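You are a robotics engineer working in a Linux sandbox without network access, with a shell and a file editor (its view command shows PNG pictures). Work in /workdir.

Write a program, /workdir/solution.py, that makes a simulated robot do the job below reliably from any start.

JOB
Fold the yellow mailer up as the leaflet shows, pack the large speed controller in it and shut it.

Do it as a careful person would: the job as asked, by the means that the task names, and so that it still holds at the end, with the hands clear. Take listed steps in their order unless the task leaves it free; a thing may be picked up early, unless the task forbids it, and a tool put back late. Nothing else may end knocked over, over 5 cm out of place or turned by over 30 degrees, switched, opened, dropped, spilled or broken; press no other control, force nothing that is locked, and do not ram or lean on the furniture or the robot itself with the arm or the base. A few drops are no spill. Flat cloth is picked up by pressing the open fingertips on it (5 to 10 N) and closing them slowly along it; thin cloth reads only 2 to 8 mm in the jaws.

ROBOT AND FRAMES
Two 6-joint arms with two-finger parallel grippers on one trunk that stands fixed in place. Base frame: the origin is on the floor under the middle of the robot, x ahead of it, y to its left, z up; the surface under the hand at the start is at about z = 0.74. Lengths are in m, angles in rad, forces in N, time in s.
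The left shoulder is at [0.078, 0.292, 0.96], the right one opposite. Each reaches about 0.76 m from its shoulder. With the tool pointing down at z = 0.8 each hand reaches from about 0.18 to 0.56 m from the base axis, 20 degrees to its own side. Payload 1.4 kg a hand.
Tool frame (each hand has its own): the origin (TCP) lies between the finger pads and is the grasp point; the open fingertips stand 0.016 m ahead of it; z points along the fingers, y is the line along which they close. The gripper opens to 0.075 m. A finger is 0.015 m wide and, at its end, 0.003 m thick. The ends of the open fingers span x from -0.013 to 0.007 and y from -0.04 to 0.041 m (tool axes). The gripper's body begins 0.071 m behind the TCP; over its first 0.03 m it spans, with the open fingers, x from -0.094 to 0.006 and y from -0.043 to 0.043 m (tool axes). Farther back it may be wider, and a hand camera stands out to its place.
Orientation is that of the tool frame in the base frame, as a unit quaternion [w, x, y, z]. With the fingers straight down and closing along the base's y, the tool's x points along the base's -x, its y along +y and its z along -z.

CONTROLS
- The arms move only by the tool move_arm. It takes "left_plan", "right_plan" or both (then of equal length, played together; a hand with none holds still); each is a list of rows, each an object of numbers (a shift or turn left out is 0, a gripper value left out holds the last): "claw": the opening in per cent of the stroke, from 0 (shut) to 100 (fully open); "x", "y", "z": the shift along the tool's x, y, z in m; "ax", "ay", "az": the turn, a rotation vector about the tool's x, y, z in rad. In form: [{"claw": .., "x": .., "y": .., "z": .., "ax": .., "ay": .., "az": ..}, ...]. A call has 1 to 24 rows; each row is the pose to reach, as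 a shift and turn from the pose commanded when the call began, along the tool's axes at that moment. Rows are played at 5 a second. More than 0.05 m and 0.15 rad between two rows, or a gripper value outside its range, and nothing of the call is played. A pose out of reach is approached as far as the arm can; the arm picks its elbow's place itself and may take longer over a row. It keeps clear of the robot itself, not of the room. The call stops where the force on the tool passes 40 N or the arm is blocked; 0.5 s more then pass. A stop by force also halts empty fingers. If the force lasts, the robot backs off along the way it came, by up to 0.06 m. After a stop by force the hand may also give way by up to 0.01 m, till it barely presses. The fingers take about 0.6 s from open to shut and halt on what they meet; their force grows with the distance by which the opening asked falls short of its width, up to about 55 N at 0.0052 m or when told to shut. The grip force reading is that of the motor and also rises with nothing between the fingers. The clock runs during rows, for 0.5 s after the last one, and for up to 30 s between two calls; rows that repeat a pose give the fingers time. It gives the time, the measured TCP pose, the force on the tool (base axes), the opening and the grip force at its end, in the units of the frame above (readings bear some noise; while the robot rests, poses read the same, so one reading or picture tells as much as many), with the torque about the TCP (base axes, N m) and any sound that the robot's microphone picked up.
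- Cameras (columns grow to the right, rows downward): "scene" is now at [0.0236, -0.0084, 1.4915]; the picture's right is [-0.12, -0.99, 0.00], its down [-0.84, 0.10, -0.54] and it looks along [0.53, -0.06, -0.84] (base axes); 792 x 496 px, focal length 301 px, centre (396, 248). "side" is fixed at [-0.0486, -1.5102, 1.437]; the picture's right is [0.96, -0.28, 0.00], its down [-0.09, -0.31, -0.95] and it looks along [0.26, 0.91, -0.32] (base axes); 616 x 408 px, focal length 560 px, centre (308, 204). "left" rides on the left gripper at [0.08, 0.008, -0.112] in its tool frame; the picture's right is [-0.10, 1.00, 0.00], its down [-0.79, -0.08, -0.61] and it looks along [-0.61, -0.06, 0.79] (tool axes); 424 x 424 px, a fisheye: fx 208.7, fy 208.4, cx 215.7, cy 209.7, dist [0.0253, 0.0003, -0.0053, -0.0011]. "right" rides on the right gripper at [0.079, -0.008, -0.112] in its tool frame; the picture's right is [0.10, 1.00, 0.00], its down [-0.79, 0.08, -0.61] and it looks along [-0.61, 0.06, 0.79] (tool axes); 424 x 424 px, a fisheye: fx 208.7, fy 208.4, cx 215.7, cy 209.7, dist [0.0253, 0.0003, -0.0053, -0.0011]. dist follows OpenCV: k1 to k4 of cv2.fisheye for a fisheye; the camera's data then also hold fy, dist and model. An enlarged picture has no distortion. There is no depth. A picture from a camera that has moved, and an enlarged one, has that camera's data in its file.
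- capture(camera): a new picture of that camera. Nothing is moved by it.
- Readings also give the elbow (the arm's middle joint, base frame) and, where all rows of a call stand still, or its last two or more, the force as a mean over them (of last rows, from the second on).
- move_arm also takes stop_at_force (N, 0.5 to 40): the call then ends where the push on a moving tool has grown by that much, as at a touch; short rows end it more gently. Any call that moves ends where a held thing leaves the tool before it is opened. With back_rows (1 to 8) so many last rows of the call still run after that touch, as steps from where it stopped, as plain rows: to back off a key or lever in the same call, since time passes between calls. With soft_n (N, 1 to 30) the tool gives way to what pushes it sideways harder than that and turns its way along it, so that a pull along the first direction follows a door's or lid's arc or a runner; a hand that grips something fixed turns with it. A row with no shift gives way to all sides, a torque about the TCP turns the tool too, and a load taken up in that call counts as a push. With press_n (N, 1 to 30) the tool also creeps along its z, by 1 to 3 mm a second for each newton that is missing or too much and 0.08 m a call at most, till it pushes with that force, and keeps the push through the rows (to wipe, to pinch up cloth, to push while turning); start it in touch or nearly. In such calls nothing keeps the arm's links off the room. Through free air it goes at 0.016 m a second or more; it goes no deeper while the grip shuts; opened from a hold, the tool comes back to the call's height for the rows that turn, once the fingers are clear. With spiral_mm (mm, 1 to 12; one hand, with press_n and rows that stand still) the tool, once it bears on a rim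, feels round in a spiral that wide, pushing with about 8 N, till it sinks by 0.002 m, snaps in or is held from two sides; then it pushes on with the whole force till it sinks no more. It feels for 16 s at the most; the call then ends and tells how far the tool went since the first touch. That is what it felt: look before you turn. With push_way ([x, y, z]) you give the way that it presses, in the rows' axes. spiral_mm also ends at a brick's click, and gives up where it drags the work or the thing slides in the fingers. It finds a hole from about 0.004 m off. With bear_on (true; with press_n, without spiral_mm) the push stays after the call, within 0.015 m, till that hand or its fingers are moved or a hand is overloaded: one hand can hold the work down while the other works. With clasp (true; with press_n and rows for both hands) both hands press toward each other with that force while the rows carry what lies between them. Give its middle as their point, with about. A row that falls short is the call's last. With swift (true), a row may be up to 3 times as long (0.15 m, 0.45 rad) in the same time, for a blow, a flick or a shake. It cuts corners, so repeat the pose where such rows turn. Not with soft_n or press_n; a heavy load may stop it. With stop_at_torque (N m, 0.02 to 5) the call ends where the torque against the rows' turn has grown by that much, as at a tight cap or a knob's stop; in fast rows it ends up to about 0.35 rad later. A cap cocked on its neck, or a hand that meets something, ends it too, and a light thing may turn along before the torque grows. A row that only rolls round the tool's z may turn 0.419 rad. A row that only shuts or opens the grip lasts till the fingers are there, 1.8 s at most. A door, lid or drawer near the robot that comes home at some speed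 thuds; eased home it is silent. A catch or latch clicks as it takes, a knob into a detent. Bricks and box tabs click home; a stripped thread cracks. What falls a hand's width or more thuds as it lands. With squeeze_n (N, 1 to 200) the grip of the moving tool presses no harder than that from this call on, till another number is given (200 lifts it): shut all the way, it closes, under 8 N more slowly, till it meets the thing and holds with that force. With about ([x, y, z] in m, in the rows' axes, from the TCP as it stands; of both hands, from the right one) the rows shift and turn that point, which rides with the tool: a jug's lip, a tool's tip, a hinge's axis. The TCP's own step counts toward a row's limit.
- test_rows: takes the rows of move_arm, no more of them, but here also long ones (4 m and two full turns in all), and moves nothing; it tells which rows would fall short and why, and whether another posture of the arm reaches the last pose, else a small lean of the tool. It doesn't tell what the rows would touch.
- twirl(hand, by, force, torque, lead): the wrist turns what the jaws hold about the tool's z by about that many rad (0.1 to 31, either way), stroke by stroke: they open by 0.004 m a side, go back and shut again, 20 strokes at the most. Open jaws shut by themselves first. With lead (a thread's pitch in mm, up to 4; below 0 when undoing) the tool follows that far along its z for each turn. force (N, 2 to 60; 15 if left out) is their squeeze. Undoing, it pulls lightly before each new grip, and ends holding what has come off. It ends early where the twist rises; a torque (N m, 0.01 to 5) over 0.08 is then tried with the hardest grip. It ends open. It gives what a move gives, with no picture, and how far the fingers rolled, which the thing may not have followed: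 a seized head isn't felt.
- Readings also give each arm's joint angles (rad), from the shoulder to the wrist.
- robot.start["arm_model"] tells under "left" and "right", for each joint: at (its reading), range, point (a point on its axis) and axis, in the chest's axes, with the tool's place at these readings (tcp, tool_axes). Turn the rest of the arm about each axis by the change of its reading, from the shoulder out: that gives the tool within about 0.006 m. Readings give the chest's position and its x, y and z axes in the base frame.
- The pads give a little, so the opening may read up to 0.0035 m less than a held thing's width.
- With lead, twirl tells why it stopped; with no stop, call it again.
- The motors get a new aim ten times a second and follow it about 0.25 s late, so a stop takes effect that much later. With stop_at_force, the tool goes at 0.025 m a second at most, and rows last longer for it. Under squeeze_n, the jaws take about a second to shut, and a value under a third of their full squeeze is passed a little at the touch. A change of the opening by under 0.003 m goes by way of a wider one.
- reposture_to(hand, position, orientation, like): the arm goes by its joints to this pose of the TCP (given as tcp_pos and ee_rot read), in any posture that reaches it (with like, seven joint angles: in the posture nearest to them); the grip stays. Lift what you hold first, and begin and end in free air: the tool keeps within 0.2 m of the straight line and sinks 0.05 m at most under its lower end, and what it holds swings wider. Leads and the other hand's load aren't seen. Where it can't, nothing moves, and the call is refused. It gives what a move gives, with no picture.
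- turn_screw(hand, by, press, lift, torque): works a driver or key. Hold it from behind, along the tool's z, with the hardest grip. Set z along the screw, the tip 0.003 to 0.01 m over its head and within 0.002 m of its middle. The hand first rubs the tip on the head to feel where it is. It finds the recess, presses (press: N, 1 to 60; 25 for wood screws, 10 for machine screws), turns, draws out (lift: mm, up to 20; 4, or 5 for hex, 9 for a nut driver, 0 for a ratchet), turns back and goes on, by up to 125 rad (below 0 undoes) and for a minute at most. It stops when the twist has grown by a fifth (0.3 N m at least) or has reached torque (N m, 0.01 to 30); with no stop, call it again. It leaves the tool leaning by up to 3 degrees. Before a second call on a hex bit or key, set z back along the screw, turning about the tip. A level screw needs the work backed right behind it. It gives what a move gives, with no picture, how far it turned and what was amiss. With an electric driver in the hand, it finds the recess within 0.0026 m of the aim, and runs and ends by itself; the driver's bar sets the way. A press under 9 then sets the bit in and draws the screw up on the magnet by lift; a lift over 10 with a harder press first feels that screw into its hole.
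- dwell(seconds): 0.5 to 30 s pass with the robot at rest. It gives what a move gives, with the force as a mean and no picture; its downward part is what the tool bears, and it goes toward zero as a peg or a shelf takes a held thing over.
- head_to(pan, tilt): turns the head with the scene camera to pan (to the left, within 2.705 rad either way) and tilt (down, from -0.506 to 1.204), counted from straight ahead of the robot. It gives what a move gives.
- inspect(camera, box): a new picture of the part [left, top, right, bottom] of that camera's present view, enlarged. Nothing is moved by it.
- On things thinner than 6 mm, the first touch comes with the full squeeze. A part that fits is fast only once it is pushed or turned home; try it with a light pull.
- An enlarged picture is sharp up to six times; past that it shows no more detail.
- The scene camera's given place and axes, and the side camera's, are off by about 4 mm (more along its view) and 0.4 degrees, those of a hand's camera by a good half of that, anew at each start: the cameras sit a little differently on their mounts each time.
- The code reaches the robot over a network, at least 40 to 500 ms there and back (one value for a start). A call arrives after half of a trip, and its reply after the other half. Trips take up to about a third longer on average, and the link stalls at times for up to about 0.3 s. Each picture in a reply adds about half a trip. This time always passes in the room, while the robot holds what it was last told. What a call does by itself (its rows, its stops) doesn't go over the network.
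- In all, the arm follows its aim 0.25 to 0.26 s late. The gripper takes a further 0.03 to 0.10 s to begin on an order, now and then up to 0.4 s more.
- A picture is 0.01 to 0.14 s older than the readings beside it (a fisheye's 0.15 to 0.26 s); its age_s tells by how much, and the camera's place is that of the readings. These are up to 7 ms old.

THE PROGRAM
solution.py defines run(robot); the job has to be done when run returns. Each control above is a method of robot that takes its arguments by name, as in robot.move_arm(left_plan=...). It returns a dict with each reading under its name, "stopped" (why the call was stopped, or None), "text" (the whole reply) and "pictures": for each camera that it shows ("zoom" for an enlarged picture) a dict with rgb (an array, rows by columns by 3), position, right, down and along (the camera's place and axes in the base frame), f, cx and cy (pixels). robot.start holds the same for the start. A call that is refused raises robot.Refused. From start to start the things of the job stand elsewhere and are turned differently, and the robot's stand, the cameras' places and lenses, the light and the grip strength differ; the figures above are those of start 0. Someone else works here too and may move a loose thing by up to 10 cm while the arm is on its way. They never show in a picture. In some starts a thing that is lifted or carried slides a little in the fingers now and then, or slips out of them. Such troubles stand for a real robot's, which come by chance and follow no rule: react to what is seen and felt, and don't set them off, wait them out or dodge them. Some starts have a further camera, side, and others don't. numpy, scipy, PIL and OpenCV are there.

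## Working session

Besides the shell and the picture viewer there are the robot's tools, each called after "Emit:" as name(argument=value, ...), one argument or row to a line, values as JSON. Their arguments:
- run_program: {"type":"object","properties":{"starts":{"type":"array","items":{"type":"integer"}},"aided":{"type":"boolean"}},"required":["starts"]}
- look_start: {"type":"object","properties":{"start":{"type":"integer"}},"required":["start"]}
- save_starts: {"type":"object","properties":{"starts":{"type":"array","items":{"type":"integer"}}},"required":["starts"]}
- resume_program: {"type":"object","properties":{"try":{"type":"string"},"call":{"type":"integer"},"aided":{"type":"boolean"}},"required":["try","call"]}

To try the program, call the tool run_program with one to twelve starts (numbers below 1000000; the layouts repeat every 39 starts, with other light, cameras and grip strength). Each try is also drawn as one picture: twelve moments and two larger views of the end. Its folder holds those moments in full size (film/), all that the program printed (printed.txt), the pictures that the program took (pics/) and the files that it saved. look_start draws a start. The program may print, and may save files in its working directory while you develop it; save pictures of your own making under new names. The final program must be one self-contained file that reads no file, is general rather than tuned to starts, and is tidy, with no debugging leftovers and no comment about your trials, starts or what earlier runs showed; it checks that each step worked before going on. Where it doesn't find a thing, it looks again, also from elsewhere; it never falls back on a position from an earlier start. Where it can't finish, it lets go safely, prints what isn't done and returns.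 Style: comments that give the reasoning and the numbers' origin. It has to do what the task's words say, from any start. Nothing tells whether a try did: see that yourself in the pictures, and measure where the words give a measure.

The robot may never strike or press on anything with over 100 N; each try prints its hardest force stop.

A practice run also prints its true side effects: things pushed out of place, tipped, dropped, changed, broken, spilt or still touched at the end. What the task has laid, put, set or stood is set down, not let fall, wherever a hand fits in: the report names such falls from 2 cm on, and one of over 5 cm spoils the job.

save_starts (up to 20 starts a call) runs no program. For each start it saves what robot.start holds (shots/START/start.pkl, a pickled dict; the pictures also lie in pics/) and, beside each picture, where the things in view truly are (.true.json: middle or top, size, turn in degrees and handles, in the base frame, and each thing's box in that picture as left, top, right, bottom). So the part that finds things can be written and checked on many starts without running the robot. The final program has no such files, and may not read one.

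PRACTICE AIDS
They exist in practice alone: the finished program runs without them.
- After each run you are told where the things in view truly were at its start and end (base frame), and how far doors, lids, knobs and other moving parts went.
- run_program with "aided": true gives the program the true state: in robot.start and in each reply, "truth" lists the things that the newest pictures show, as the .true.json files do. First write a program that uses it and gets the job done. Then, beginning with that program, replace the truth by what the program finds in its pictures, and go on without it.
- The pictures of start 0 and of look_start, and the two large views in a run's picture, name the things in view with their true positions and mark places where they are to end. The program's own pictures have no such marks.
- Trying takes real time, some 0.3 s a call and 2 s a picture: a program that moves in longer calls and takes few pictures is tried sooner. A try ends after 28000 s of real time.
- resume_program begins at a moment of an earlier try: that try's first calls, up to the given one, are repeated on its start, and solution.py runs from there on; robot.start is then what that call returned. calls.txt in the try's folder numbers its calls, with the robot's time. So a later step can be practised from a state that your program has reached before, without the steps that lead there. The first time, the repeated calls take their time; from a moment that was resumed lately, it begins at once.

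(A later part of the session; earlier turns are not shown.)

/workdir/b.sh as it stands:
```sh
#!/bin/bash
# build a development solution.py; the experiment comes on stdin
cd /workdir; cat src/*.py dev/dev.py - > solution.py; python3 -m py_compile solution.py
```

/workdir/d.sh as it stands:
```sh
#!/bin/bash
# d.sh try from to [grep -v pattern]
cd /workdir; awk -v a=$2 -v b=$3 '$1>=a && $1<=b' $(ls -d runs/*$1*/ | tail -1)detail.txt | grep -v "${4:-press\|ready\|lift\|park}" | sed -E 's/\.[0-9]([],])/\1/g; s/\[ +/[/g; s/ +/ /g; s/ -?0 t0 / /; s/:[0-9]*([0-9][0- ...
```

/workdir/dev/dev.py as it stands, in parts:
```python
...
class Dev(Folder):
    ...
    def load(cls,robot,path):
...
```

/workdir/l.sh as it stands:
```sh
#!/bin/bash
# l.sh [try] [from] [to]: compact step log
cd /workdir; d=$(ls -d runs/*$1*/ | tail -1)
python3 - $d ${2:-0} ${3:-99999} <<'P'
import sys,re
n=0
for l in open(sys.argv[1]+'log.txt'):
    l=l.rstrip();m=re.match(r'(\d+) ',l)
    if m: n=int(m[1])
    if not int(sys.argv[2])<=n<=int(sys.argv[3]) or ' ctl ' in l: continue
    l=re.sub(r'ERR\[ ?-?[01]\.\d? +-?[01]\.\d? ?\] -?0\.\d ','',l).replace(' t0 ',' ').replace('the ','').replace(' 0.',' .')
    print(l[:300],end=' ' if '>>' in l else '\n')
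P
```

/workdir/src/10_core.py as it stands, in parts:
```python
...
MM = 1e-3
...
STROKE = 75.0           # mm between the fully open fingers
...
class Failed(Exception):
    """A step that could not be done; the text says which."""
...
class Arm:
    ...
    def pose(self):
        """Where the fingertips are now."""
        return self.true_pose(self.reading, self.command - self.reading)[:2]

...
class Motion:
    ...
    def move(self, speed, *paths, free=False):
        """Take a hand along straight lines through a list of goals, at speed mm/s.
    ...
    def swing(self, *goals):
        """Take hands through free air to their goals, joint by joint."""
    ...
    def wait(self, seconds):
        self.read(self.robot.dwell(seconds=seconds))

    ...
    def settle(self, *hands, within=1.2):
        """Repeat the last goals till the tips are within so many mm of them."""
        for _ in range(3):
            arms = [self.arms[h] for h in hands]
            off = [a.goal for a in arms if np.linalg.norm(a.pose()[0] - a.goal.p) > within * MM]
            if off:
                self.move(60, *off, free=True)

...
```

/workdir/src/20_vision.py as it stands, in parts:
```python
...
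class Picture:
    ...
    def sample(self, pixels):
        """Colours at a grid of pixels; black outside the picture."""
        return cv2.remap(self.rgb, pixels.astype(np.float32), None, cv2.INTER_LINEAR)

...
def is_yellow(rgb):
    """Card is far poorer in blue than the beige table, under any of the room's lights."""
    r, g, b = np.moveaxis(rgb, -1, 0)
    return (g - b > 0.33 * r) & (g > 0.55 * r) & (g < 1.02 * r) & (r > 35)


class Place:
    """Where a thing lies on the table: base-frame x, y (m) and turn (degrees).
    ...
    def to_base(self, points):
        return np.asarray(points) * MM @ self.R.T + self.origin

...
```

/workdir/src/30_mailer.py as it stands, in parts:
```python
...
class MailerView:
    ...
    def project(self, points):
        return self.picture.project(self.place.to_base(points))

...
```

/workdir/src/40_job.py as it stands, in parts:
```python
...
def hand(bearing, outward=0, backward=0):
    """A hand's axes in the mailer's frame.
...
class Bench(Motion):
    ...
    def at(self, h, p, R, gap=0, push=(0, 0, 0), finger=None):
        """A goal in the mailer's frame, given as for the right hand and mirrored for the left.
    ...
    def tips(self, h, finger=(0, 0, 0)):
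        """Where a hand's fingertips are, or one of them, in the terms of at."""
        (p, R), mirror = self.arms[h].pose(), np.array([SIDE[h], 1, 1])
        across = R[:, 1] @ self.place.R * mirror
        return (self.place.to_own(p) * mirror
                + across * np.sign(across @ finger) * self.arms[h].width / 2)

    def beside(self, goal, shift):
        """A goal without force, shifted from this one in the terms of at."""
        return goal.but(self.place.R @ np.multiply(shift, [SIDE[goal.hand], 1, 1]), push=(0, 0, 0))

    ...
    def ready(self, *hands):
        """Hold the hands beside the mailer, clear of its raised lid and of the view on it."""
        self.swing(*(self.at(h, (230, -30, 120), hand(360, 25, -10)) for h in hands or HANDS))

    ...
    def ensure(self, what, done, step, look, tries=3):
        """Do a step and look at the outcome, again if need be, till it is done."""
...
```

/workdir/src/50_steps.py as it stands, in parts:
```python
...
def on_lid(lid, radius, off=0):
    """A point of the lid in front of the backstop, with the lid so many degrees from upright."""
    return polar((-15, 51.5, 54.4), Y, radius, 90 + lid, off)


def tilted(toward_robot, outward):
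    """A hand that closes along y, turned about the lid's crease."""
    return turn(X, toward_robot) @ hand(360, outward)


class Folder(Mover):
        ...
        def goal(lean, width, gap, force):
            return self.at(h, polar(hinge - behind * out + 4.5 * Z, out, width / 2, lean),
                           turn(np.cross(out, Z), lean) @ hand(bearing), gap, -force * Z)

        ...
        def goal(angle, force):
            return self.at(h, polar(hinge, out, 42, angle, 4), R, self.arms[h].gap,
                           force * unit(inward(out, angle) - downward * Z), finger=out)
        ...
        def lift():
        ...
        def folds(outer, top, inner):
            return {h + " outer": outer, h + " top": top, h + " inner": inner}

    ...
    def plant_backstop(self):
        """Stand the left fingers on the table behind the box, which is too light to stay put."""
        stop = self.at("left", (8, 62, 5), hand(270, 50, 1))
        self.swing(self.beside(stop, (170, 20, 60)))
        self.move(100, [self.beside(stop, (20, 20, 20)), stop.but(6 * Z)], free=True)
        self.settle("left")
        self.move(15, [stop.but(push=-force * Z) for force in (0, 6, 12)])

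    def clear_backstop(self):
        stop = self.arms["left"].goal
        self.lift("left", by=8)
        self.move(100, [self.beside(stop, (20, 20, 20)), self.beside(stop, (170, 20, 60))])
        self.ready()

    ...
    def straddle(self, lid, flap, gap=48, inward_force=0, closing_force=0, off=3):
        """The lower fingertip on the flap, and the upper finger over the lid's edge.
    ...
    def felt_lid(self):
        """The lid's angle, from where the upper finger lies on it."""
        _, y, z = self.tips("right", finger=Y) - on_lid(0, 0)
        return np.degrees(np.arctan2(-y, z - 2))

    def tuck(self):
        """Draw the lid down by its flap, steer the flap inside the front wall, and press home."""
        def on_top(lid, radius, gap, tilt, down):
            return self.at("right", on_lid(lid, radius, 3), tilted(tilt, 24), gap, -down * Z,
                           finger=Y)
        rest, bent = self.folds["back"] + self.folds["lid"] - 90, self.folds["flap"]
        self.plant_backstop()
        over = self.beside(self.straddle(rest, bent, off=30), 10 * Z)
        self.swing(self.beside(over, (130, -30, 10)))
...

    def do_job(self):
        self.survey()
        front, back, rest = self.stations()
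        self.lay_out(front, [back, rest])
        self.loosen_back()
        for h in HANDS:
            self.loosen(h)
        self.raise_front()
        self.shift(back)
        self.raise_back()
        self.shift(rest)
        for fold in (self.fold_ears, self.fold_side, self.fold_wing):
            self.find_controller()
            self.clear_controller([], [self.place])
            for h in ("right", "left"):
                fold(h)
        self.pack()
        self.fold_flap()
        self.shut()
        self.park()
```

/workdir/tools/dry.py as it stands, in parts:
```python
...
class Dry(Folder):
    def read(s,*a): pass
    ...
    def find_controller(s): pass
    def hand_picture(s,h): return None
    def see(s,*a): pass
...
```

View /workdir/view/a.png

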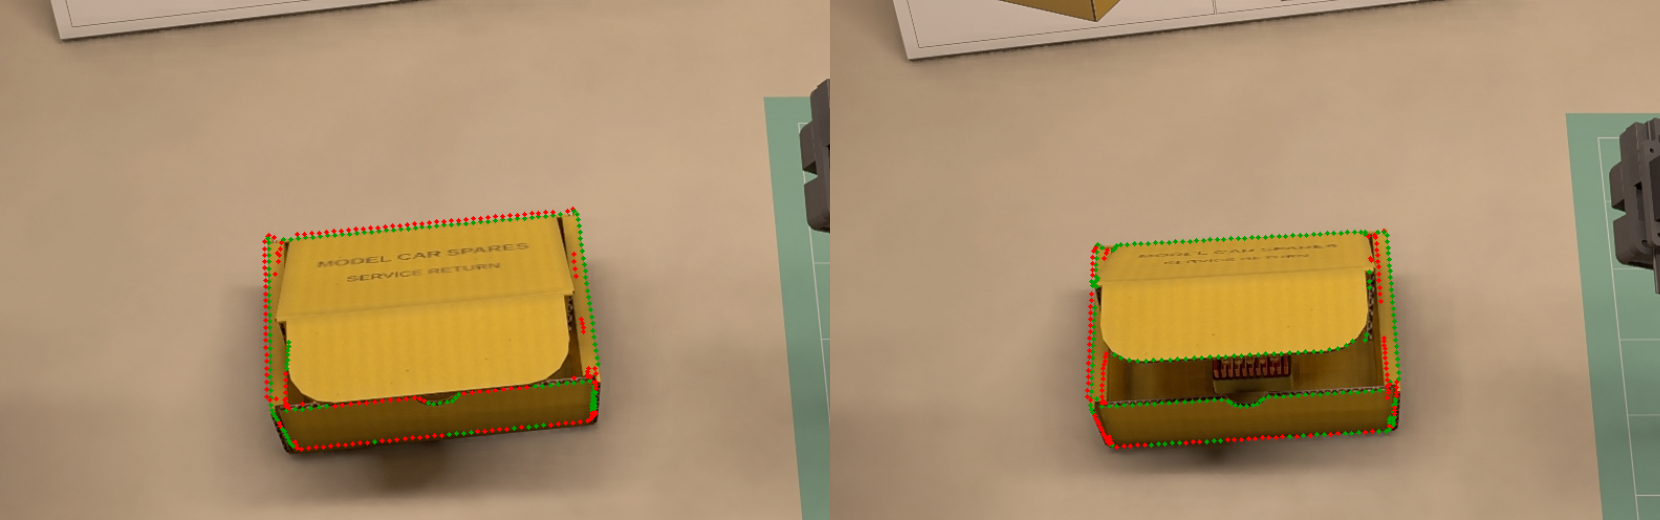

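```bash
cd /workdir; python3 - <<'P'
s=open('src/50_steps.py').read()
a=s.index('    def tuck(self)');b=s.index('    def do_job(self)')
s=s[:a]+'''    def on_top(self, lid, radius=72, gap=50, tilt=0, down=0):
        """The rear finger on the lid, the other in front of the box."""
        return self.at("right", on_lid(lid, radius, 3), tilted(tilt, 24), gap, -down * Z, finger=Y)

    def tuck(self):
        """Draw the lid down by its flap, and steer the flap's edge inside the front wall."""
        arm = self.arms["right"]
        rest, bent = self.folds["back"] + self.folds["lid"] - 90, self.folds["flap"]
        over = self.beside(self.straddle(rest, bent, off=30), 10 * Z)
        self.swing(self.beside(over, (130, -30, 10)))
        self.move(100, [over] + [self.straddle(rest, bent, off=off) for off in (22, 9)], free=True)
        self.settle("right")
        self.move(30, [self.straddle(rest + 1, bent + 2),
                       self.straddle(rest + 8, bent + 8, 48, 1.2, 1)])
        # The flap's edge passes the wall's top with the lid at 64 degrees, and is inside it if
        # bent by over 104.  From about there, the upper finger must keep the lid from rising.
        for lid, flap, gap, force in ((14, 64, 46, 2.4), (19, 78, 46, 3), (30, 90, 46, 3.3),
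                                      (40, 100, 40, 3.6), (47, 108, 31, 3.6), (57, 111, 29, 3.5)):
            if flap > 90:       # by now the box has slid against the backstop
                slid = self.place.to_base((self.tips("left")[1] - 58) * Y)
                self.place = Place(*slid[:2], self.place.yaw)
            if flap > bent + 12:
                self.move(30, self.straddle(max(lid, min(1.4 * rest + 14, 58)), flap, gap, force, 1.4))
                if np.linalg.norm(arm.pose()[0] - arm.goal.p) > 16 * MM:
                    raise Failed("the finger slipped on the flap")
        for force in (1.8, 2.6, 3.6, 5, 7):     # the wings rub on the side walls
            if self.felt_lid() < 70:
                self.move(30, self.straddle(73, 110, 29, 3.4, force))
        # Tipping the hand upright takes the lower finger off the flap and out of the way.
        self.move(30, [self.on_top(self.felt_lid(), *stage)
                       for stage in ((80, 27, 45, 2), (77, 33, 20, 2), (72, 50, 0, 3))])

    def lid_is_down(self):
        """From above, a lid that is ajar hides the gap; so a hand's camera looks across the top."""
        self.swing(self.at("left", (135, -15, 45), hand(360, 40), STROKE))
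        picture = self.hand_picture("left")
        self.ready("left")
        just_above = self.place.to_base([(72, y, 66) for y in range(-45, 21, 3)])
        return is_yellow(picture.sample(picture.project(just_above)[None])).sum() < 3

    def shut(self):
        def step():
            self.plant_backstop()
            if self.folds["lid"] < 68:
                self.tuck()
            else:               # its flap is in, but it has risen again
                self.swing(self.beside(self.on_top(70), 40 * Z))
            self.move(30, self.on_top(92, 68, 70, -8, 10))
            self.wait(2)
            self.lift("right", by=40)
            self.move(120, self.beside(self.arms["right"].goal, (130, -30, 10)))
            self.clear_backstop()

        def look():
            self.folds.update(lid=55, flap=45)
            ajar = [{"lid": lid, "flap": flap} for lid in range(-6, 67, 4) for flap in range(30, 100, 8)]
            self.see(ajar + [{"lid": lid, "flap": 178 - lid} for lid in range(70, 92, 3)])
            self.folds["lid"] = 90 if self.lid_is_down() else min(self.folds["lid"], 84)
        self.ensure("shut the lid", lambda: self.folds["lid"] > 85, step, look, 4)

'''+s[b:]
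open('src/50_steps.py','w').write(s)
P
sed -i 's/    def hand_picture(s,h): return None/    def hand_picture(s,h): return None\n    def lid_is_down(s): s.swing(s.at("left", (135, -15, 45), hand(360, 40), STROKE));s.ready("left");return True/' tools/dry.py; tail -12 tools/dry.py; time python3 tools/dry.py | cut -c1-220
```

```text
        j.survey=sv
    try: j.do_job()
    except Failed as e: j.out.append('FAIL %s %s'%(e,['%s%d'%(f.name,f.lineno) for f in traceback.extract_tb(e.__traceback__) if f.filename=='<string>'][-4:-1]))
    return n,j.out,j.bad,j.env,['%.2f,%.2f'%(p.x,p.y) for p in j.stations()[:2]]
if __name__=='__main__':
    R=Pool().map(one,[int(a) for a in sys.argv[1:]] or range(39));B={}
    for n,out,bad,env,st in R:
        print(n,*st,*out,end='; ')
        for k,v in bad.items(): B.setdefault(k,[]).append((round(v),n))
    print()
    for k,v in B.items(): print(k,len(v),sorted(v)[:3])
    pickle.dump([r[3] for r in R[:4]],open('/tmp/env.pkl','wb'))
0 0.33,0.07 0.33,0.07 ctl(0.57,-0.08) s cal7 s; 1 0.33,0.07 0.33,0.07 ctl(0.57,-0.08) s cal7 s; 2 0.33,0.07 0.33,0.07 ctl(0.57,-0.08) s cal7 s; 3 0.33,0.07 0.33,0.07 ctl(0.58,-0.11) s s cal7 s; 4 0.33,0.07 0.33,0.07 ctl(
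hands:poke_ear1530 33 [(6, 0), (6, 1), (6, 2)]
lim:park1052 10 [(0, 10), (0, 23), (1, 1)]
lim:set_controller_down1230 1 [(1, 17)]
lim:slide1165 1 [(4, 18)]
lim:slide1169 1 [(4, 18)]
lim:pry1380 3 [(1, 21), (2, 27), (3, 34)]
table:pick_controller1212 1 [(5, 27)]
table:set_controller_down1224 1 [(5, 27)]
table:set_controller_down1228 1 [(5, 27)]
real	1m42.610s
user	3m21.124s
sys	0m0.770s
```

```bash
cd /workdir; sed -i "s/        print(n,\*st,\*out,end='; ')/        if any('FAIL' in o for o in out) or sys.argv[1:]: print(n,*st,*out,end='; ')/" tools/dry.py; python3 tools/dry.py | head -1 | cut -c1-1500; printf 'TRUST=False\ndef experiment(j): j.do_job()\n' > /tmp/full.py; ./b.sh < /tmp/full.py
```

```text
9 0.38,0.07 0.38,0.07 ctl(0.58,-0.11) s cal7 FAIL the left hand cannot reach [0.322, 0.12, 0.842] ['pry1380', 'lift1070', 'move270']; 14 0.38,0.07 0.38,0.07 ctl(0.58,-0.18) s s cal7 FAIL the left hand cannot reach [0.322, 0.12, 0.842] ['pry1380', 'lift1070', 'move270']; 16 0.38,0.07 0.38,0.07 s cal7 FAIL the left hand cannot reach [0.321, 0.12, 0.842] ['pry1380', 'lift1070', 'move270']; 22 0.37,0.07 0.37,0.07 ctl(0.58,-0.11) s cal7 FAIL the left hand cannot reach [0.318, 0.12, 0.842] ['pry1380', 'lift1070', 'move270']; 25 0.37,0.07 0.37,0.07 ctl(0.58,-0.11) s cal7 FAIL the left hand cannot reach [0.318, 0.12, 0.842] ['pry1380', 'lift1070', 'move270']; 31 0.38,0.07 0.38,0.07 ctl(0.58,-0.11) s cal7 FAIL the left hand cannot reach [0.321, 0.12, 0.842] ['pry1380', 'lift1070', 'move270']; 
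```

Emit:
run_program(
  starts=[0,9,16,23],
  aided=true,
)

```text
start 0: the program ran to its end; ended at 316 s after 144 calls; force stops 0; side effects: none; picture: runs/082_start0/film.png
truly, at the start (base frame, m): yellow mailer middle [0.349, 0.117, 0.741], turned -29.0 degrees; large speed controller middle [0.391, -0.152, 0.758], turned 13.0 degrees; yellow mailer inside top [0.351, 0.121, 0.743], turned -29.0 degrees; orange lead middle [0.27, -0.465, 0.743]; orange plug middle [0.267, -0.348, 0.746], turned 0.0 degrees; blue lead middle [0.325, -0.465, 0.743]; blue plug middle [0.322, -0.348, 0.746], turned 0.0 degrees; red lead middle [0.215, -0.465, 0.743]; red plug middle [0.212, -0.351, 0.746], turned 0.0 degrees; yellow mailer left outer wall middle [0.253, 0.171, 0.741], turned to -0.0 degrees (shut 90.0, open 0.0); yellow mailer left back ear middle [0.298, 0.234, 0.741], turned to 0.0 degrees (shut 90.0, open 0.0); yellow mailer left wall top middle [0.227, 0.186, 0.741], turned to -0.0 degrees (shut 90.0, open 0.0); yellow mailer left inner wall middle [0.202, 0.2, 0.741], turned to -0.0 degrees (shut 90.0, open 0.0); yellow mailer left front ear middle [0.223, 0.101, 0.741], turned to -0.0 degrees (shut 90.0, open 0.0); yellow mailer back wall middle [0.388, 0.185, 0.741], turned to -0.0 degrees (shut 90.0, open 0.0); orange plug middle [0.267, -0.581, 0.746], turned -180.0 degrees
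truly, at the end (base frame, m): yellow mailer middle [0.321, 0.069, 0.742], turned -85.0 degrees; large speed controller middle [0.564, -0.095, 0.758], turned 8.0 degrees; yellow mailer inside top [0.325, 0.069, 0.743], turned -85.0 degrees; orange plug middle [0.267, -0.348, 0.746], turned 0.0 degrees; red plug middle [0.212, -0.351, 0.746], turned 0.0 degrees; blue plug middle [0.322, -0.348, 0.746], turned 0.0 degrees; orange lead middle [0.27, -0.465, 0.743]; red lead middle [0.215, -0.465, 0.743]; blue lead middle [0.325, -0.465, 0.743]; yellow mailer left inner wall middle [0.308, 0.237, 0.742], turned to -0.0 degrees (shut 90.0, open 0.0); yellow mailer left wall top middle [0.31, 0.208, 0.742], turned to 0.5 degrees (shut 90.0, open 0.0); orange plug middle [0.267, -0.581, 0.746], turned -180.0 degrees; yellow mailer left outer wall middle [0.312, 0.178, 0.742], turned to -0.0 degrees (shut 90.0, open 0.0); red plug middle [0.212, -0.579, 0.746], turned -180.0 degrees; yellow mailer left front ear middle [0.237, 0.164, 0.742], turned to 0.0 degrees (shut 90.0, open 0.0); blue plug middle [0.322, -0.581, 0.746], turned -180.0 degrees
truly, parts that move: yellow mailer left outer wall turns from 90 (shut) to 0 (open) degrees: -0 at the start, -0.1 to -0 on the way, -0 at the end; yellow mailer left back ear turns from 90 (shut) to 0 (open) degrees: 0 at the start, 0 to 0.1 on the way, 0.1 at the end; yellow mailer left wall top turns from 90 (shut) to 0 (open) degrees: -0 at the start, -0 to 0.6 on the way, 0.5 at the end; yellow mailer left inner wall turns from 90 (shut) to 0 (open) degrees: -0 at the start, -0 to -0 on the way, -0 at the end; yellow mailer left front ear turns from 90 (shut) to 0 (open) degrees: -0 at the start, -0 to 0.1 on the way, 0 at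 the end; yellow mailer back wall turns from 90 (shut) to 0 (open) degrees: -0 at the start, -0 to -0 on the way, 0 at the end; yellow mailer left lid wing turns from 90 (shut) to 0 (open) degrees: 0 at the start, 0 to 0 on the way, 0 at the end; yellow mailer right front ear turns from 90 (shut) to 0 (open) degrees: -0 at the start, -0 to -0 on the way, 0 at the end

start 9: the program ran to its end; ended at 519 s after 216 calls; force stops 0; side effects: return box front is still touched; picture: runs/082_start9/film.png
truly, at the start (base frame, m): yellow mailer middle [0.369, 0.152, 0.741], turned -103.0 degrees; large speed controller middle [0.403, -0.091, 0.758], turned 120.0 degrees; yellow mailer inside top [0.373, 0.152, 0.743], turned -103.0 degrees; orange plug middle [0.367, -0.481, 0.746], turned 180.0 degrees; yellow mailer left front ear middle [0.318, 0.27, 0.741], turned to -0.0 degrees (shut 90.0, open 0.0); blue plug middle [0.422, -0.481, 0.746], turned 180.0 degrees; red plug middle [0.312, -0.479, 0.746], turned 180.0 degrees; yellow mailer left outer wall middle [0.394, 0.26, 0.741], turned to -0.0 degrees (shut 90.0, open 0.0); yellow mailer left wall top middle [0.401, 0.289, 0.741], turned to -0.0 degrees (shut 90.0, open 0.0); yellow mailer left inner wall middle [0.408, 0.317, 0.741], turned to -0.0 degrees (shut 90.0, open 0.0); orange lead middle [0.37, -0.365, 0.743]; red lead middle [0.315, -0.365, 0.743]; blue lead middle [0.425, -0.365, 0.743]; yellow mailer front wall middle [0.293, 0.17, 0.741], turned to 0.0 degrees (shut 90.0, open 0.0); yellow mailer left back ear middle [0.467, 0.234, 0.741], turned to 0.0 degrees (shut 90.0, open 0.0); yellow mailer back wall middle [0.445, 0.134, 0.741], turned to -0.0 degrees (shut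 90.0, open 0.0)
truly, at the end (base frame, m): yellow mailer middle [0.304, 0.417, 0.931], turned 0.0 degrees; large speed controller middle [0.583, -0.08, 0.758], turned 8.0 degrees; yellow mailer left front ear middle [0.203, 0.38, 0.992], turned to -0.2 degrees (shut 90.0, open 0.0); yellow mailer front wall middle [0.305, 0.38, 0.992], turned to 47.6 degrees (shut 90.0, open 0.0); yellow mailer left outer wall middle [0.194, 0.417, 0.933], turned to 0.4 degrees (shut 90.0, open 0.0); yellow mailer left wall top middle [0.165, 0.418, 0.933], turned to 0.6 degrees (shut 90.0, open 0.0); yellow mailer left inner wall middle [0.136, 0.421, 0.937], turned to 8.9 degrees (shut 90.0, open 0.0); yellow mailer left back ear middle [0.201, 0.477, 0.884], turned to 3.0 degrees (shut 90.0, open 0.0); yellow mailer right front ear middle [0.408, 0.38, 0.989], turned to -0.3 degrees (shut 90.0, open 0.0); yellow mailer back wall middle [0.304, 0.477, 0.881], turned to 9.5 degrees (shut 90.0, open 0.0); yellow mailer right outer wall middle [0.414, 0.417, 0.929], turned to 0.1 degrees (shut 90.0, open 0.0); yellow mailer right wall top middle [0.444, 0.417, 0.928], turned to 0.3 degrees (shut 90.0, open 0.0); yellow mailer right back ear middle [0.406, 0.476, 0.88], turned to 0.3 degrees (shut 90.0, open 0.0); yellow mailer left lid wing middle [0.212, 0.542, 0.841], turned to 0.0 degrees (shut 90.0, open 0.0); yellow mailer lid middle [0.303, 0.541, 0.84], turned to 0.9 degrees (shut 90.0, open 0.0); yellow mailer right inner wall middle [0.473, 0.42, 0.931], turned to 9.4 degrees (shut 90.0, open 0.0)
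truly, parts that move: yellow mailer left front ear turns from 90 (shut) to 0 (open) degrees: -0 at the start, -0.2 to 1.2 on the way, -0.2 at the end; yellow mailer left outer wall turns from 90 (shut) to 0 (open) degrees: -0 at the start, -0.2 to 1.1 on the way, 0.4 at the end; yellow mailer left wall top turns from 90 (shut) to 0 (open) degrees: -0 at the start, -0 to 11.8 on the way, 0.6 at the end; yellow mailer left inner wall turns from 90 (shut) to 0 (open) degrees: -0 at the start, -0 to 24.4 on the way, 8.9 at the end; yellow mailer front wall turns from 90 (shut) to 0 (open) degrees: 0 at the start, 0 to 132 on the way, 47.6 at the end; yellow mailer left back ear turns from 90 (shut) to 0 (open) degrees: 0 at the start, 0 to 17.9 on the way, 3 at the end; yellow mailer back wall turns from 90 (shut) to 0 (open) degrees: -0 at the start, -0 to 28.1 on the way, 9.5 at the end; yellow mailer right inner wall turns from 90 (shut) to 0 (open) degrees: -0 at the start, -0.2 to 30.2 on the way, 9.4 at the end

start 16: the program ran to its end; ended at 485 s after 230 calls; force stops 0; side effects: none; picture: runs/082_start16/film.png
truly, at the start (base frame, m): yellow mailer middle [0.453, 0.212, 0.741], turned -103.0 degrees; large speed controller middle [0.568, -0.142, 0.758], turned -18.0 degrees; yellow mailer inside top [0.457, 0.212, 0.743], turned -103.0 degrees; red lead middle [0.365, -0.415, 0.743]; red plug middle [0.362, -0.301, 0.746], turned 0.0 degrees; yellow mailer front wall middle [0.378, 0.23, 0.741], turned to 0.0 degrees (shut 90.0, open 0.0); orange lead middle [0.42, -0.415, 0.743]; red plug middle [0.362, -0.529, 0.746], turned 180.0 degrees; yellow mailer right front ear middle [0.355, 0.131, 0.741], turned to -0.0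 degrees (shut 90.0, open 0.0); orange plug middle [0.417, -0.299, 0.746], turned 0.0 degrees; yellow mailer left front ear middle [0.402, 0.33, 0.741], turned to -0.0 degrees (shut 90.0, open 0.0); orange plug middle [0.417, -0.531, 0.746], turned 180.0 degrees; blue lead middle [0.475, -0.415, 0.743]; blue plug middle [0.472, -0.299, 0.746], turned 0.0 degrees; yellow mailer right outer wall middle [0.428, 0.105, 0.741], turned to -0.0 degrees (shut 90.0, open 0.0); yellow mailer left outer wall middle [0.478, 0.32, 0.741], turned to -0.0 degrees (shut 90.0, open 0.0)
truly, at the end (base frame, m): yellow mailer middle [0.397, 0.069, 0.741], turned -89.0 degrees; large speed controller middle [0.568, -0.142, 0.758], turned -18.0 degrees; yellow mailer inside top [0.401, 0.069, 0.743], turned -89.0 degrees; yellow mailer right inner wall middle [0.401, -0.099, 0.745], turned to 7.8 degrees (shut 90.0, open 0.0); yellow mailer left inner wall middle [0.394, 0.238, 0.746], turned to 7.9 degrees (shut 90.0, open 0.0); yellow mailer right wall top middle [0.4, -0.071, 0.742], turned to 0.2 degrees (shut 90.0, open 0.0); yellow mailer left wall top middle [0.394, 0.209, 0.742], turned to 0.8 degrees (shut 90.0, open 0.0); yellow mailer left lid wing middle [0.445, 0.161, 0.845], turned to -0.0 degrees (shut 90.0, open 0.0); yellow mailer right lid wing middle [0.448, -0.021, 0.845], turned to -0.0 degrees (shut 90.0, open 0.0); yellow mailer right front ear middle [0.335, -0.034, 0.763], turned to -12.6 degrees (shut 90.0, open 0.0); yellow mailer left front ear middle [0.33, 0.17, 0.763], turned to -12.6 degrees (shut 90.0, open 0.0); red plug middle [0.362, -0.301, 0.746], turned 0.0 degrees; yellow mailer right outer wall middle [0.399, -0.041, 0.742], turned to 0.0 degrees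 (shut 90.0, open 0.0); orange plug middle [0.417, -0.299, 0.746], turned 0.0 degrees; yellow mailer left outer wall middle [0.395, 0.179, 0.742], turned to 0.0 degrees (shut 90.0, open 0.0); yellow mailer right back ear middle [0.463, -0.027, 0.767], turned to -35.3 degrees (shut 90.0, open 0.0)
truly, parts that move: yellow mailer front wall turns from 90 (shut) to 0 (open) degrees: 0 at the start, 0 to 146.7 on the way, 70.2 at the end; yellow mailer right front ear turns from 90 (shut) to 0 (open) degrees: -0 at the start, -27.9 to -0 on the way, -12.6 at the end; yellow mailer left front ear turns from 90 (shut) to 0 (open) degrees: -0 at the start, -27.9 to 1.3 on the way, -12.6 at the end; yellow mailer right outer wall turns from 90 (shut) to 0 (open) degrees: -0 at the start, -0.8 to 0.4 on the way, 0 at the end; yellow mailer left outer wall turns from 90 (shut) to 0 (open) degrees: -0 at the start, -0.2 to 1.3 on the way, 0 at the end; yellow mailer left wall top turns from 90 (shut) to 0 (open) degrees: -0 at the start, -0 to 11 on the way, 0.8 at the end; yellow mailer left inner wall turns from 90 (shut) to 0 (open) degrees: -0 at the start, -0 to 28.1 on the way, 7.9 at the end; yellow mailer right wall top turns from 90 (shut) to 0 (open) degrees: -0 at the start, -3.7 to 5 on the way, 0.2 at the end

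start 23: the program ran to its end; ended at 297 s after 130 calls; force stops 0; side effects: none; picture: runs/082_start23/film.png
truly, at the start (base frame, m): yellow mailer middle [0.326, 0.329, 0.741], turned -105.0 degrees; large speed controller middle [0.286, -0.036, 0.758], turned -164.0 degrees; yellow mailer inside top [0.33, 0.328, 0.743], turned -105.0 degrees; yellow mailer right inner wall middle [0.281, 0.166, 0.741], turned to -0.0 degrees (shut 90.0, open 0.0); yellow mailer right wall top middle [0.289, 0.194, 0.741], turned to -0.0 degrees (shut 90.0, open 0.0); yellow mailer right outer wall middle [0.297, 0.223, 0.741], turned to -0.0 degrees (shut 90.0, open 0.0); yellow mailer front wall middle [0.251, 0.349, 0.741], turned to 0.0 degrees (shut 90.0, open 0.0); yellow mailer right back ear middle [0.373, 0.21, 0.741], turned to 0.0 degrees (shut 90.0, open 0.0); yellow mailer right front ear middle [0.225, 0.251, 0.741], turned to -0.0 degrees (shut 90.0, open 0.0); yellow mailer left front ear middle [0.279, 0.448, 0.741], turned to -0.0 degrees (shut 90.0, open 0.0); yellow mailer left outer wall middle [0.355, 0.435, 0.741], turned to -0.0 degrees (shut 90.0, open 0.0); yellow mailer back wall middle [0.401, 0.308, 0.741], turned to -0.0 degrees (shut 90.0, open 0.0); yellow mailer left wall top middle [0.363, 0.463, 0.741], turned to -0.0 degrees (shut 90.0, open 0.0); orange plug middle [0.267, -0.199, 0.746], turned 0.0 degrees; yellow mailer right lid wing middle [0.451, 0.2, 0.741], turned to 0.0 degrees (shut 90.0, open 0.0); red plug middle [0.212, -0.201, 0.746], turned 0.0 degrees
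truly, at the end (base frame, m): yellow mailer middle [0.239, 0.072, 0.742], turned -82.0 degrees; large speed controller middle [0.576, -0.075, 0.758], turned 107.0 degrees; yellow mailer inside top [0.243, 0.072, 0.743], turned -82.0 degrees; orange plug middle [0.267, -0.431, 0.746], turned 180.0 degrees; red plug middle [0.212, -0.429, 0.746], turned 180.0 degrees; orange lead middle [0.27, -0.315, 0.743]; blue plug middle [0.322, -0.431, 0.746], turned 180.0 degrees; red lead middle [0.215, -0.315, 0.743]; blue lead middle [0.325, -0.315, 0.743]; yellow mailer left inner wall middle [0.217, 0.239, 0.742], turned to -0.0 degrees (shut 90.0, open 0.0); yellow mailer left wall top middle [0.22, 0.211, 0.742], turned to 0.5 degrees (shut 90.0, open 0.0); orange plug middle [0.267, -0.199, 0.746], turned 0.0 degrees; red plug middle [0.212, -0.201, 0.746], turned 0.0 degrees; blue plug middle [0.322, -0.199, 0.746], turned 0.0 degrees; yellow mailer left outer wall middle [0.224, 0.181, 0.742], turned to 0.0 degrees (shut 90.0, open 0.0); yellow mailer left back ear middle [0.301, 0.183, 0.741], turned to 0.0 degrees (shut 90.0, open 0.0)
truly, parts that move: yellow mailer right inner wall turns from 90 (shut) to 0 (open) degrees: -0 at the start, -0 to 0.2 on the way, 0.1 at the end; yellow mailer right wall top turns from 90 (shut) to 0 (open) degrees: -0 at the start, -0.2 to 0.4 on the way, 0.2 at the end; yellow mailer right outer wall turns from 90 (shut) to 0 (open) degrees: -0 at the start, -0.1 to -0 on the way, -0 at the end; yellow mailer front wall turns from 90 (shut) to 0 (open) degrees: 0 at the start, 0 to 0.1 on the way, 0.1 at the end; yellow mailer right back ear turns from 90 (shut) to 0 (open) degrees: 0 at the start, 0 to 0 on the way, 0 at the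 end; yellow mailer right front ear turns from 90 (shut) to 0 (open) degrees: -0 at the start, -0 to -0 on the way, 0 at the end; yellow mailer left front ear turns from 90 (shut) to 0 (open) degrees: -0 at the start, -0 to -0 on the way, 0 at the end; yellow mailer left outer wall turns from 90 (shut) to 0 (open) degrees: -0 at the start, -0 to -0 on the way, 0 at the end
```

```bash
cd /workdir; cat > s.sh <<'E'
#!/bin/bash
# s.sh try... : one-line summary of steps with retries and troubles
cd /workdir; for t in "$@"; do d=$(ls -d runs/$t*/ | tail -1); python3 - $d <<'P'
import sys,re,itertools
L=open(sys.argv[1]+'log.txt').read().split('\n');o=[];t=''
for l in L:
    if '>>' in l: o.append((l.split('>> ')[1].replace('the ','').replace('speed controller','ctl').replace(' wall','').replace('mailer ',''),l.split()[0]))
    elif 'TROUBLE' in l or l.startswith(('EXC','DONE')): o.append(('\n   '+l.strip()[:260].replace("'",''),''))
    m=re.search(r'see t(\d+)',l);t=m[1] if m else t
s=''
for k,g in itertools.groupby(o,key=lambda x:x[0]):
    g=list(g)
    if len(g)>1 or not g[0][1]: s+='%s%s; '%(k,' x%d@%s'%(len(g),g[0][1]) if g[0][1] else '')
print(sys.argv[1][5:-1],'t'+t,s)
P
done
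E
chmod +x s.sh; ./s.sh 082 083 084 085
```

```text
082_start9 t517 
   TROUBLE [set_aside] Failed(the fingers missed the speed controller); 
   TROUBLE [set_aside] Failed(the fingers missed the speed controller); 
   TROUBLE [set_aside, pick_controller, move] Failed(the right hand cannot reach [0.38, -0.074, 0.792]); 
   TROUBLE [set_aside] Failed(the fingers missed the speed controller); pry up front x4@156; 
   TROUBLE [pry, pry, lift, move] Failed(the left hand cannot reach [0.282, 0.114, 0.833]); 
   TROUBLE [pry, pry, lift, move] Failed(the left hand cannot reach [0.293, 0.113, 0.824]); 
   EXC [(experiment, 2014), (do_job, 1837), (raise_front, 1948), (raise_front, 1452), (ensure, 1981), (ensure, 1111), (look, 1449), (see_wall, 1423), (see, 1975), (see, 1965), (see, 1001), (park, 1052), (swing, 275), (must_reach, 249)]; ls: cannot access 'runs/083*/': No such file or directory
Traceback (most recent call last):
  File "<stdin>", line 2, in <module>
IndexError: list index out of range
ls: cannot access 'runs/084*/': No such file or directory
Traceback (most recent call last):
  File "<stdin>", line 2, in <module>
IndexError: list index out of range
ls: cannot access 'runs/085*/': No such file or directory
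Traceback (most recent call last):
  File "<stdin>", line 2, in <module>
IndexError: list index out of range
```

```bash
cd /workdir; sed -i 's#for t in "$@"; do d=$(ls -d runs/$t\*/ | tail -1);#for d in runs/$1*/; do#' s.sh; for s in 0 23 16; do echo "== $s"; ./l.sh 082_start$s | cut -c1-260; done
```

```text
== 0
4 blank .354 .121 -29.8 [4.7 3.7]
table .20 -0.28 ['0.322 .065', '0.322 .065', '0.395 .065']
6 >> slide mailer into reach 6 >> set speed controller aside 32 blank .339 .075 -75.8 [8.5 .8]
33 >> slide mailer into reach 43 blank .334 .070 -81.6 [ 8.2 -0.3]
44 >> slide mailer into reach   !! 49 ['stopped in row 4 (right hand): arm was blocked (hand on something outside); comman']
  TROUBLE ['stroke', 'slide', 'move', 'follow', 'follow'] Failed('stopped in row 4 (right hand): arm was blocked (hand on so
59 blank .333 .068 -83.8 [ 8.8 -0.5]
60 >> slide mailer into reach   !! 66 ['stopped in row 4 (right hand): arm was blocked (hand on something outside); comman']
  TROUBLE ['stroke', 'slide', 'move', 'follow', 'follow'] Failed('stopped in row 4 (right hand): arm was blocked (hand on so
76 blank .332 .067 -84.9 [ 8.8 -0.8]
77 >> slide mailer into reach 87 blank .331 .068 -85.1 [ 8.9 -1.3]
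88 >> slide mailer into reach 98 blank .330 .068 -85.3 [ 8.5 -1.3]
99 >> slide mailer into reach   !! 105 ['stopped in row 4 (right hand): arm was blocked (hand on something outside); comman']
  TROUBLE ['stroke', 'slide', 'move', 'follow', 'follow'] Failed('stopped in row 4 (right hand): arm was blocked (hand on so
115 blank .330 .068 -85.3 [ 8.4 -1.5]
116 >> slide mailer into reach   !! 122 ['stopped in row 4 (right hand): arm was blocked (hand on something outside); comman']
  TROUBLE ['stroke', 'slide', 'move', 'follow', 'follow'] Failed('stopped in row 4 (right hand): arm was blocked (hand on so
132 blank .330 .068 -85.5 [ 8.2 -1.1]
133 >> slide mailer into reach 143 blank .330 .068 -85.6 [ 9.  -1.3]
EXC [('experiment', 2014), ('do_job', 1833), ('lay_out', 1946), ('lay_out', 1303), ('ensure', 1981), ('ensure', 1113)] Failed('could not slide mailer into reach: stopped in row 4 (right hand): arm was blocked (hand on something outside); commanded pose is now 
== 23
4 blank .325 .329 -105.1 [-1.3 -0.1]
table .19 -0.13 ['0.317 .083', '0.280 .083', '0.395 .065']
6 >> slide mailer into reach 6 >> set speed controller aside   TROUBLE ['set_aside', 'pick_controller', 'move'] Failed('right hand cannot reach [0.289, -0.054, .799]')
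13 >> set speed controller aside 41 blank .274 .156 -94.3 [ 2.7 -0. ]
42 >> slide mailer into reach 52 blank .274 .097 -81.8 [3.5 2.4]
53 >> slide mailer into reach 63 blank .270 .081 -77.5 [3.8 3.1]
64 >> slide mailer into reach 74 blank .266 .082 -78.2 [4.  2.7]
75 >> slide mailer into reach 85 blank .260 .083 -78.9 [2.6 2.7]
86 >> slide mailer into reach 96 blank .257 .081 -80.1 [4.  2.6]
97 >> slide mailer into reach 107 blank .253 .082 -82.1 [3.2 2.6]
108 >> slide mailer into reach 118 blank .250 .082 -83.6 [3.8 1.9]
119 >> slide mailer into reach 129 blank .243 .074 -82.2 [3.6 2.4]
EXC [('experiment', 2014), ('do_job', 1833), ('lay_out', 1946), ('lay_out', 1303), ('ensure', 1981), ('ensure', 1113)] Failed('could not slide mailer into reach: it did not stay so')
== 16
4 blank .454 .207 -103.1 [ .9 -5.2]
table .30 -0.24 ['0.376 .065', '0.376 .065', '0.395 .065']
6 >> slide mailer into reach 18 blank .389 .071 -86.8 [ 1.9 -2.9]
19 >> slide mailer into reach 29 blank .376 .063 -87.7 [ 2.2 -3.6]
49 cal left 9
64 cal right 7
65 see t118 .376 .063 -87.7  t0
65 >> loosen back wall 75 see t140 .374 .063 -87.4 B=6 t0
75 >> loosen left wall 86 see t163 .374 .065 -87.4 lI=9 t0
86 >> loosen right wall 97 see t188 .375 .067 -88.0 rI=10 t0
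97 >> pry up front wall 111 see t215 .380 .066 -88.3 F=17 t0
111 >> pry up front wall 122 see t239 .380 .066 -88.4 F=28 t0
122 >> pry up front wall 134 see t265 .381 .066 -88.7 F=57 t1
134 >> fold front wall 151 see t304 .382 .066 -89.1 F=86 lfe=-13 rfe=-13 t7
151 >> lift back wall 166 see t345 .383 .064 -90.9 B=38 t0
166 >> fold back wall 184 see t392 .383 .064 -90.7 B=95 lfe=-7 lbe=-36 rI=6 rfe=-10 rbe=-36 lfe:-7/-13
184 >> slide mailer on 193 see t411 .400 .066 -88.7 F=70 lfe=-10 t0
194 >> turn in right ears   !! 197 ['left forearm leant on something, up to 11 N', 'stopped in row 7 (left hand): arm was blocked (forearm on something outside); comm']
  TROUBLE ['step', 'press', 'move', 'follow', 'follow'] Failed('stopped in row 7 (left hand): arm was blocked (forearm on
206 see t434 .400 .066 -88.7 B=92 rfe=-13 t0
206 >> turn in right ears   !! 209 ['left forearm leant on something, up to 11 N', 'stopped in row 7 (left hand): arm was blocked (forearm on something outside); comm']
  TROUBLE ['step', 'press', 'move', 'follow', 'follow'] Failed('stopped in row 7 (left hand): arm was blocked (forearm on
218 see t459 .400 .066 -88.7 lfe=-13 t0
218 >> turn in right ears   !! 221 ['left forearm leant on something, up to 10 N', 'stopped in row 7 (left hand): arm was blocked (forearm on something outside); comm']
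  TROUBLE ['step', 'press', 'move', 'follow', 'follow'] Failed('stopped in row 7 (left hand): arm was blocked (forearm on
230 see t484 .400 .066 -88.8  t0
EXC [('experiment', 2014), ('do_job', 1845), ('fold_ears', 1952), ('fold_ears', 1548), ('ensure', 1981), ('ensure', 1113)] Failed('could not turn in right ears: stopped in row 7 (left hand): arm was blocked (forearm on something outside); commanded pose is now
```

```bash
cd /workdir; ./d.sh 082_start0 20 49 "park\|pick\|set_"; echo; ./d.sh 082_start23 53 74 "park"; echo; ./d.sh 082_start16 166 197 "park"; python3 - <<'P'
import pickle,glob,cv2,numpy as np
ims=[]
for f in ['/workdir/runs/082_start16/see_0184.pkl','/workdir/runs/082_start16/see_0193.pkl']:
    im=pickle.load(open(f,'rb'))['pic']['rgb'];ims.append(cv2.resize(im,None,fx=400/im.shape[0],fy=400/im.shape[0]))
cv2.imwrite('/workdir/view/a.png',np.hstack(ims)[...,::-1])
P
ls runs/082_start16/film
```

```text
22 press060 lag[2 2 2] lag[-1 -1 -1] L[-118,26,52]f[-1,2,2] R[119,-20,49]f[-1,-4,1] m[-2,-6,1] 1 t0 
23 press062 lag[1 0 1] lag[-3 -2 -2] L[-119,24,20]f[0,1,3] R[117,-21,17]f[0,0,2] m[-2,-6,1] 1 t0 
24 press064 lag[2 0 2] lag[-1 3 9] L[-118,25,7]f[2,0,7] R[119,-16,15]f[-1,0,8] m[-2,-6,1] 1 t0 
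26 slide169 lag[-3 4 0] lag[7 15 13] L[-40,56,5]f[-8,1,10] R[50,-163,18]f[5,3,10] m[3,-51,1] -45 t0 
27 slide174 lag[2 4 0] lag[5 16 13] L[-36,56,5]f[-4,3,8] R[48,-162,18]f[5,2,16] m[3,-51,2] -45 t0 
28 slide174 lag[5 2 0] lag[5 15 13] L[-32,54,6]f[-2,2,5] m[3,-51,2] -45 t0 
29 lift070 lag[-1 0 -1] lag[8 1 1] L[-38,52,55]f[0,0,-3] R[50,-177,56]f[1,0,-3] m[4,-52,2] -45 t0 
34 press060 lag[-1 0 -1] lag[0 0 1] L[-121,10,50]f[-1,1,2] R[120,-19,51]f[0,-1,2] m[-1,-8,2] 1 t0 
35 press062 lag[0 -1 1] lag[0 0 -1] L[-120,9,20]f[1,0,3] R[120,-20,18]f[0,0,3] m[-1,-8,2] 1 t0 
36 press064 lag[2 1 1] lag[-1 1 11] L[-118,11,7]f[1,1,3] R[119,-19,16]f[0,-2,12] m[-2,-8,2] 1 t0 
37 slide169 lag[-5 -3 0] lag[0 21 13] L[-113,16,5]f[-7,-6,12] R[116,-47,18]f[3,7,9] m[1,-14,2] -5 t0 
38 slide174 lag[-1 0 0] lag[-4 19 13] L[-109,19,6]f[-5,-5,9] R[112,-49,19]f[5,6,16] m[1,-14,2] -5 t0 
39 slide174 lag[10 18 4] lag[-4 19 13] L[-98,37,10]f[-1,-2,1] m[1,-14,2] -5 t0 
40 lift070 lag[0 1 -1] lag[5 4 0] L[-108,20,54]f[0,-1,-2] R[122,-63,56]f[1,1,-3] m[1,-14,2] -5 t0 
45 press060 lag[1 0 -1] lag[0 -1 0] L[-119,-4,50]f[-1,0,3] R[119,-6,51]f[1,0,2] m[-1,-8,2] 1 t0 
46 press062 lag[2 0 0] lag[-2 -3 0] L[-118,-5,20]f[0,0,4] R[118,-7,20]f[0,0,2] m[-1,-8,2] 1 t0 
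47 press064 lag[1 0 1] lag[-3 1 11] L[-119,-4,7]f[1,1,4] R[116,-4,16]f[1,-3,13] m[-1,-8,2] 1 t0 
48 slide169 lag[-3 -4 0] lag[-5 19 12] L[-119,-4,5]f[-5,-5,10] R[115,-16,18]f[1,7,8] m[-1,-10,2] -1 t0 

54 press060 lag[1 1 -2] lag[-2 2 3] L[-119,10,49]f[-1,2,0] R[118,-2,54]f[0,1,2] m[2,-4,2] 
55 press062 lag[0 0 0] lag[-1 0 0] L[-120,9,19]f[0,0,2] R[119,-5,19]f[0,0,2] m[2,-4,2] 
56 press064 lag[-5 -4 -3] lag[13 -16 -13] L[-124,5,3]f[0,-1,2] R[133,-20,-6]f[0,0,3] m[2,-4,2] 
57 slide169 lag[-5 23 -1] lag[23 5 -11] L[-101,89,5]f[0,-3,2] R[161,23,-5]f[1,-2,1] m[14,-5,2] 2 t0 
58 slide174 lag[-4 6 -5] lag[11 -5 -11] L[-100,73,0]f[-1,3,2] R[149,13,-4]f[1,2,-1] m[16,-7,2] 3 t0 
59 slide174 lag[-3 0 -5] lag[12 -14 -13] L[-100,66,0]f[2,2,2] R[150,4,-6]f[-1,1,-1] m[18,-10,2] 4 t0 
60 lift070 lag[-1 2 -2] lag[2 3 1] L[-98,69,54]f[0,1,-3] R[140,20,57]f[0,0,-2] m[18,-11,2] 4 t0 
65 press060 lag[1 -1 0] lag[-1 2 1] L[-118,24,51]f[-1,0,0] R[119,-3,51]f[0,1,2] m[2,-4,2] 
66 press062 lag[1 1 0] lag[0 -2 1] L[-118,25,19]f[-1,1,4] R[119,-6,20]f[0,1,2] m[2,-4,2] 
67 press064 lag[-3 -4 -3] lag[12 -19 -11] L[-123,20,3]f[1,0,3] R[132,-24,-4]f[1,0,2] m[2,-4,2] 
68 slide169 lag[-1 23 1] lag[22 5 -11] L[-104,119,6]f[0,-2,2] R[146,20,-5]f[1,-3,2] m[0,-8,2] 
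69 slide174 lag[-10 -4 -7] lag[9 -13 -13] L[-113,93,-1]f[-2,2,0] R[133,2,-7]f[1,1,-2] m[0,-8,2] 
70 slide174 lag[-7 -7 -7] lag[11 -14 -13] L[-110,90,-0]f[-1,1,-2] R[135,1,-7]f[-1,-1,-1] m[0,-8,2] 
71 lift070 lag[-4 2 -2] lag[3 3 -1] L[-107,99,54]f[0,1,-3] R[127,18,55]f[1,0,-3] m[0,-8,2] 

167 press060 lag[-1 -2 0] R[172,-1,51]f[0,-3,1]w67 m[-3,-3,1] 
168 press062 lag[-2 -2 0] R[172,-2,12]f[-1,1,2]w67 m[-4,-3,2] rI=7 rT=-1.5
169 press064 lag[1 -3 0] R[175,-2,6]f[-2,-2,21]w67 m[-3,-3,2] rI=4.0 rT=-3.5
170 fold487 lag[0 0 -1] L[-158,194,78]f[1,-6,1] R[175,-2,6]f[-2,-1,22]w67 m[-3,-3,2] 
171 fold488 lag[-1 -2 -3] L[-49,192,76]f[0,6,0] R[175,-2,6]f[-2,-3,22]w67 m[-3,-3,3] 
173 fold490 lag[-4 -4 3] L[-29,18,37]f[-3,-7,13] R[175,-2,6]f[-2,-1,20]w67 m[-3,-3,1] B=140 lbe=-6 rbe=-6
174 crease410 lag[-4 -3 6] L[-28,17,35]f[-2,4,15] R[175,-2,6]f[-1,-2,21]w67 m[-3,-3,1] B=144 lbe=-14 rbe=-14
175 crease410 lag[-4 -2 7] L[-29,15,33]f[-3,4,18] R[175,-2,6]f[-2,-1,21]w67 m[-3,-3,1] B=147 lbe=-22 rbe=-22
176 crease410 lag[-5 -4 5] L[-29,12,29]f[-2,5,20] R[175,-2,6]f[-3,-2,21]w67 m[-3,-3,1] B=150 lbe=-31 rbe=-31
177 crease415 lag[-4 -3 5] R[175,-2,6]f[-2,-2,21]w67 m[-3,-3,1] B=152 lbe=-40 rbe=-40
179 crease417 lag[1 2 0] L[-23,47,43]f[-1,-4,2] R[175,-2,6]f[-1,-1,24]w67 m[-3,-3,2] B=107 F=70 lbe=-35 lid=-0.6 rbe=-35
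180 fold495 lag[1 -1 1] L[-168,83,100]f[2,-5,1] R[175,-2,6]f[-1,-2,22]w67 m[-3,-3,2] 
181 lift070 lag[-2 3 3] R[171,2,59]f[-1,1,-2]w67 m[-3,-3,2] rI=8 rT=-1.3
182 ready056 lag[0 1 1] lag[0 2 1] L[-230,-28,120]f[-1,3,-1] R[230,-28,121]f[-2,3,-1] m[-3,-3,2] 
185 press060 lag[0 -2 -2] lag[-1 0 1] L[-118,-11,48]f[-1,0,1] R[116,-9,51]f[3,-4,1] m[-3,-3,2] 
186 press062 lag[0 1 0] lag[1 -2 -1] L[-117,-9,11]f[0,0,2] R[118,-12,10]f[0,0,1] m[-3,-3,2] 
187 press064 lag[0 1 2] lag[-2 -1 3] L[-117,-8,8]f[1,1,5] R[115,-10,8]f[0,0,5] m[-3,-3,1] rT=-0.1
188 slide169 lag[-3 9 1] lag[-1 2 1] L[-120,3,7]f[0,-4,5] R[116,12,7]f[0,-6,7] m[-5,14,1] 2 t0 
189 slide174 lag[-2 10 2] lag[-1 2 1] L[-120,5,7]f[-1,2,2] m[-5,14,1] 2 t0 
190 slide174 lag[-3 11 2] lag[-2 3 2] m[-5,14,1] 2 t0 
191 lift070 lag[-3 2 0] lag[-1 1 -1] L[-120,-3,56]f[0,-1,-2] R[116,10,55]f[0,0,-3] m[-5,14,2] 2 t0 
192 ready056 lag[2 -2 1] lag[0 0 0] L[-228,-31,121]f[1,0,-2] R[230,-30,120]f[-1,3,0] m[-4,2,2] -2 t0 
195 press060 lag[0 1 1] L[-39,5,72]f[-2,-4,1] m[-3,-3,2] B=92
196 press062 lag[0 -1 0] L[-39,4,11]f[0,1,2] m[-3,-3,2] 
00_0s.png
01_18s.png
02_38s.png
03_62s.png
04_90s.png
05_118s.png
06_155s.png
07_203s.png
08_252s.png
09_314s.png
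10_392s.png
11_485s.png
```

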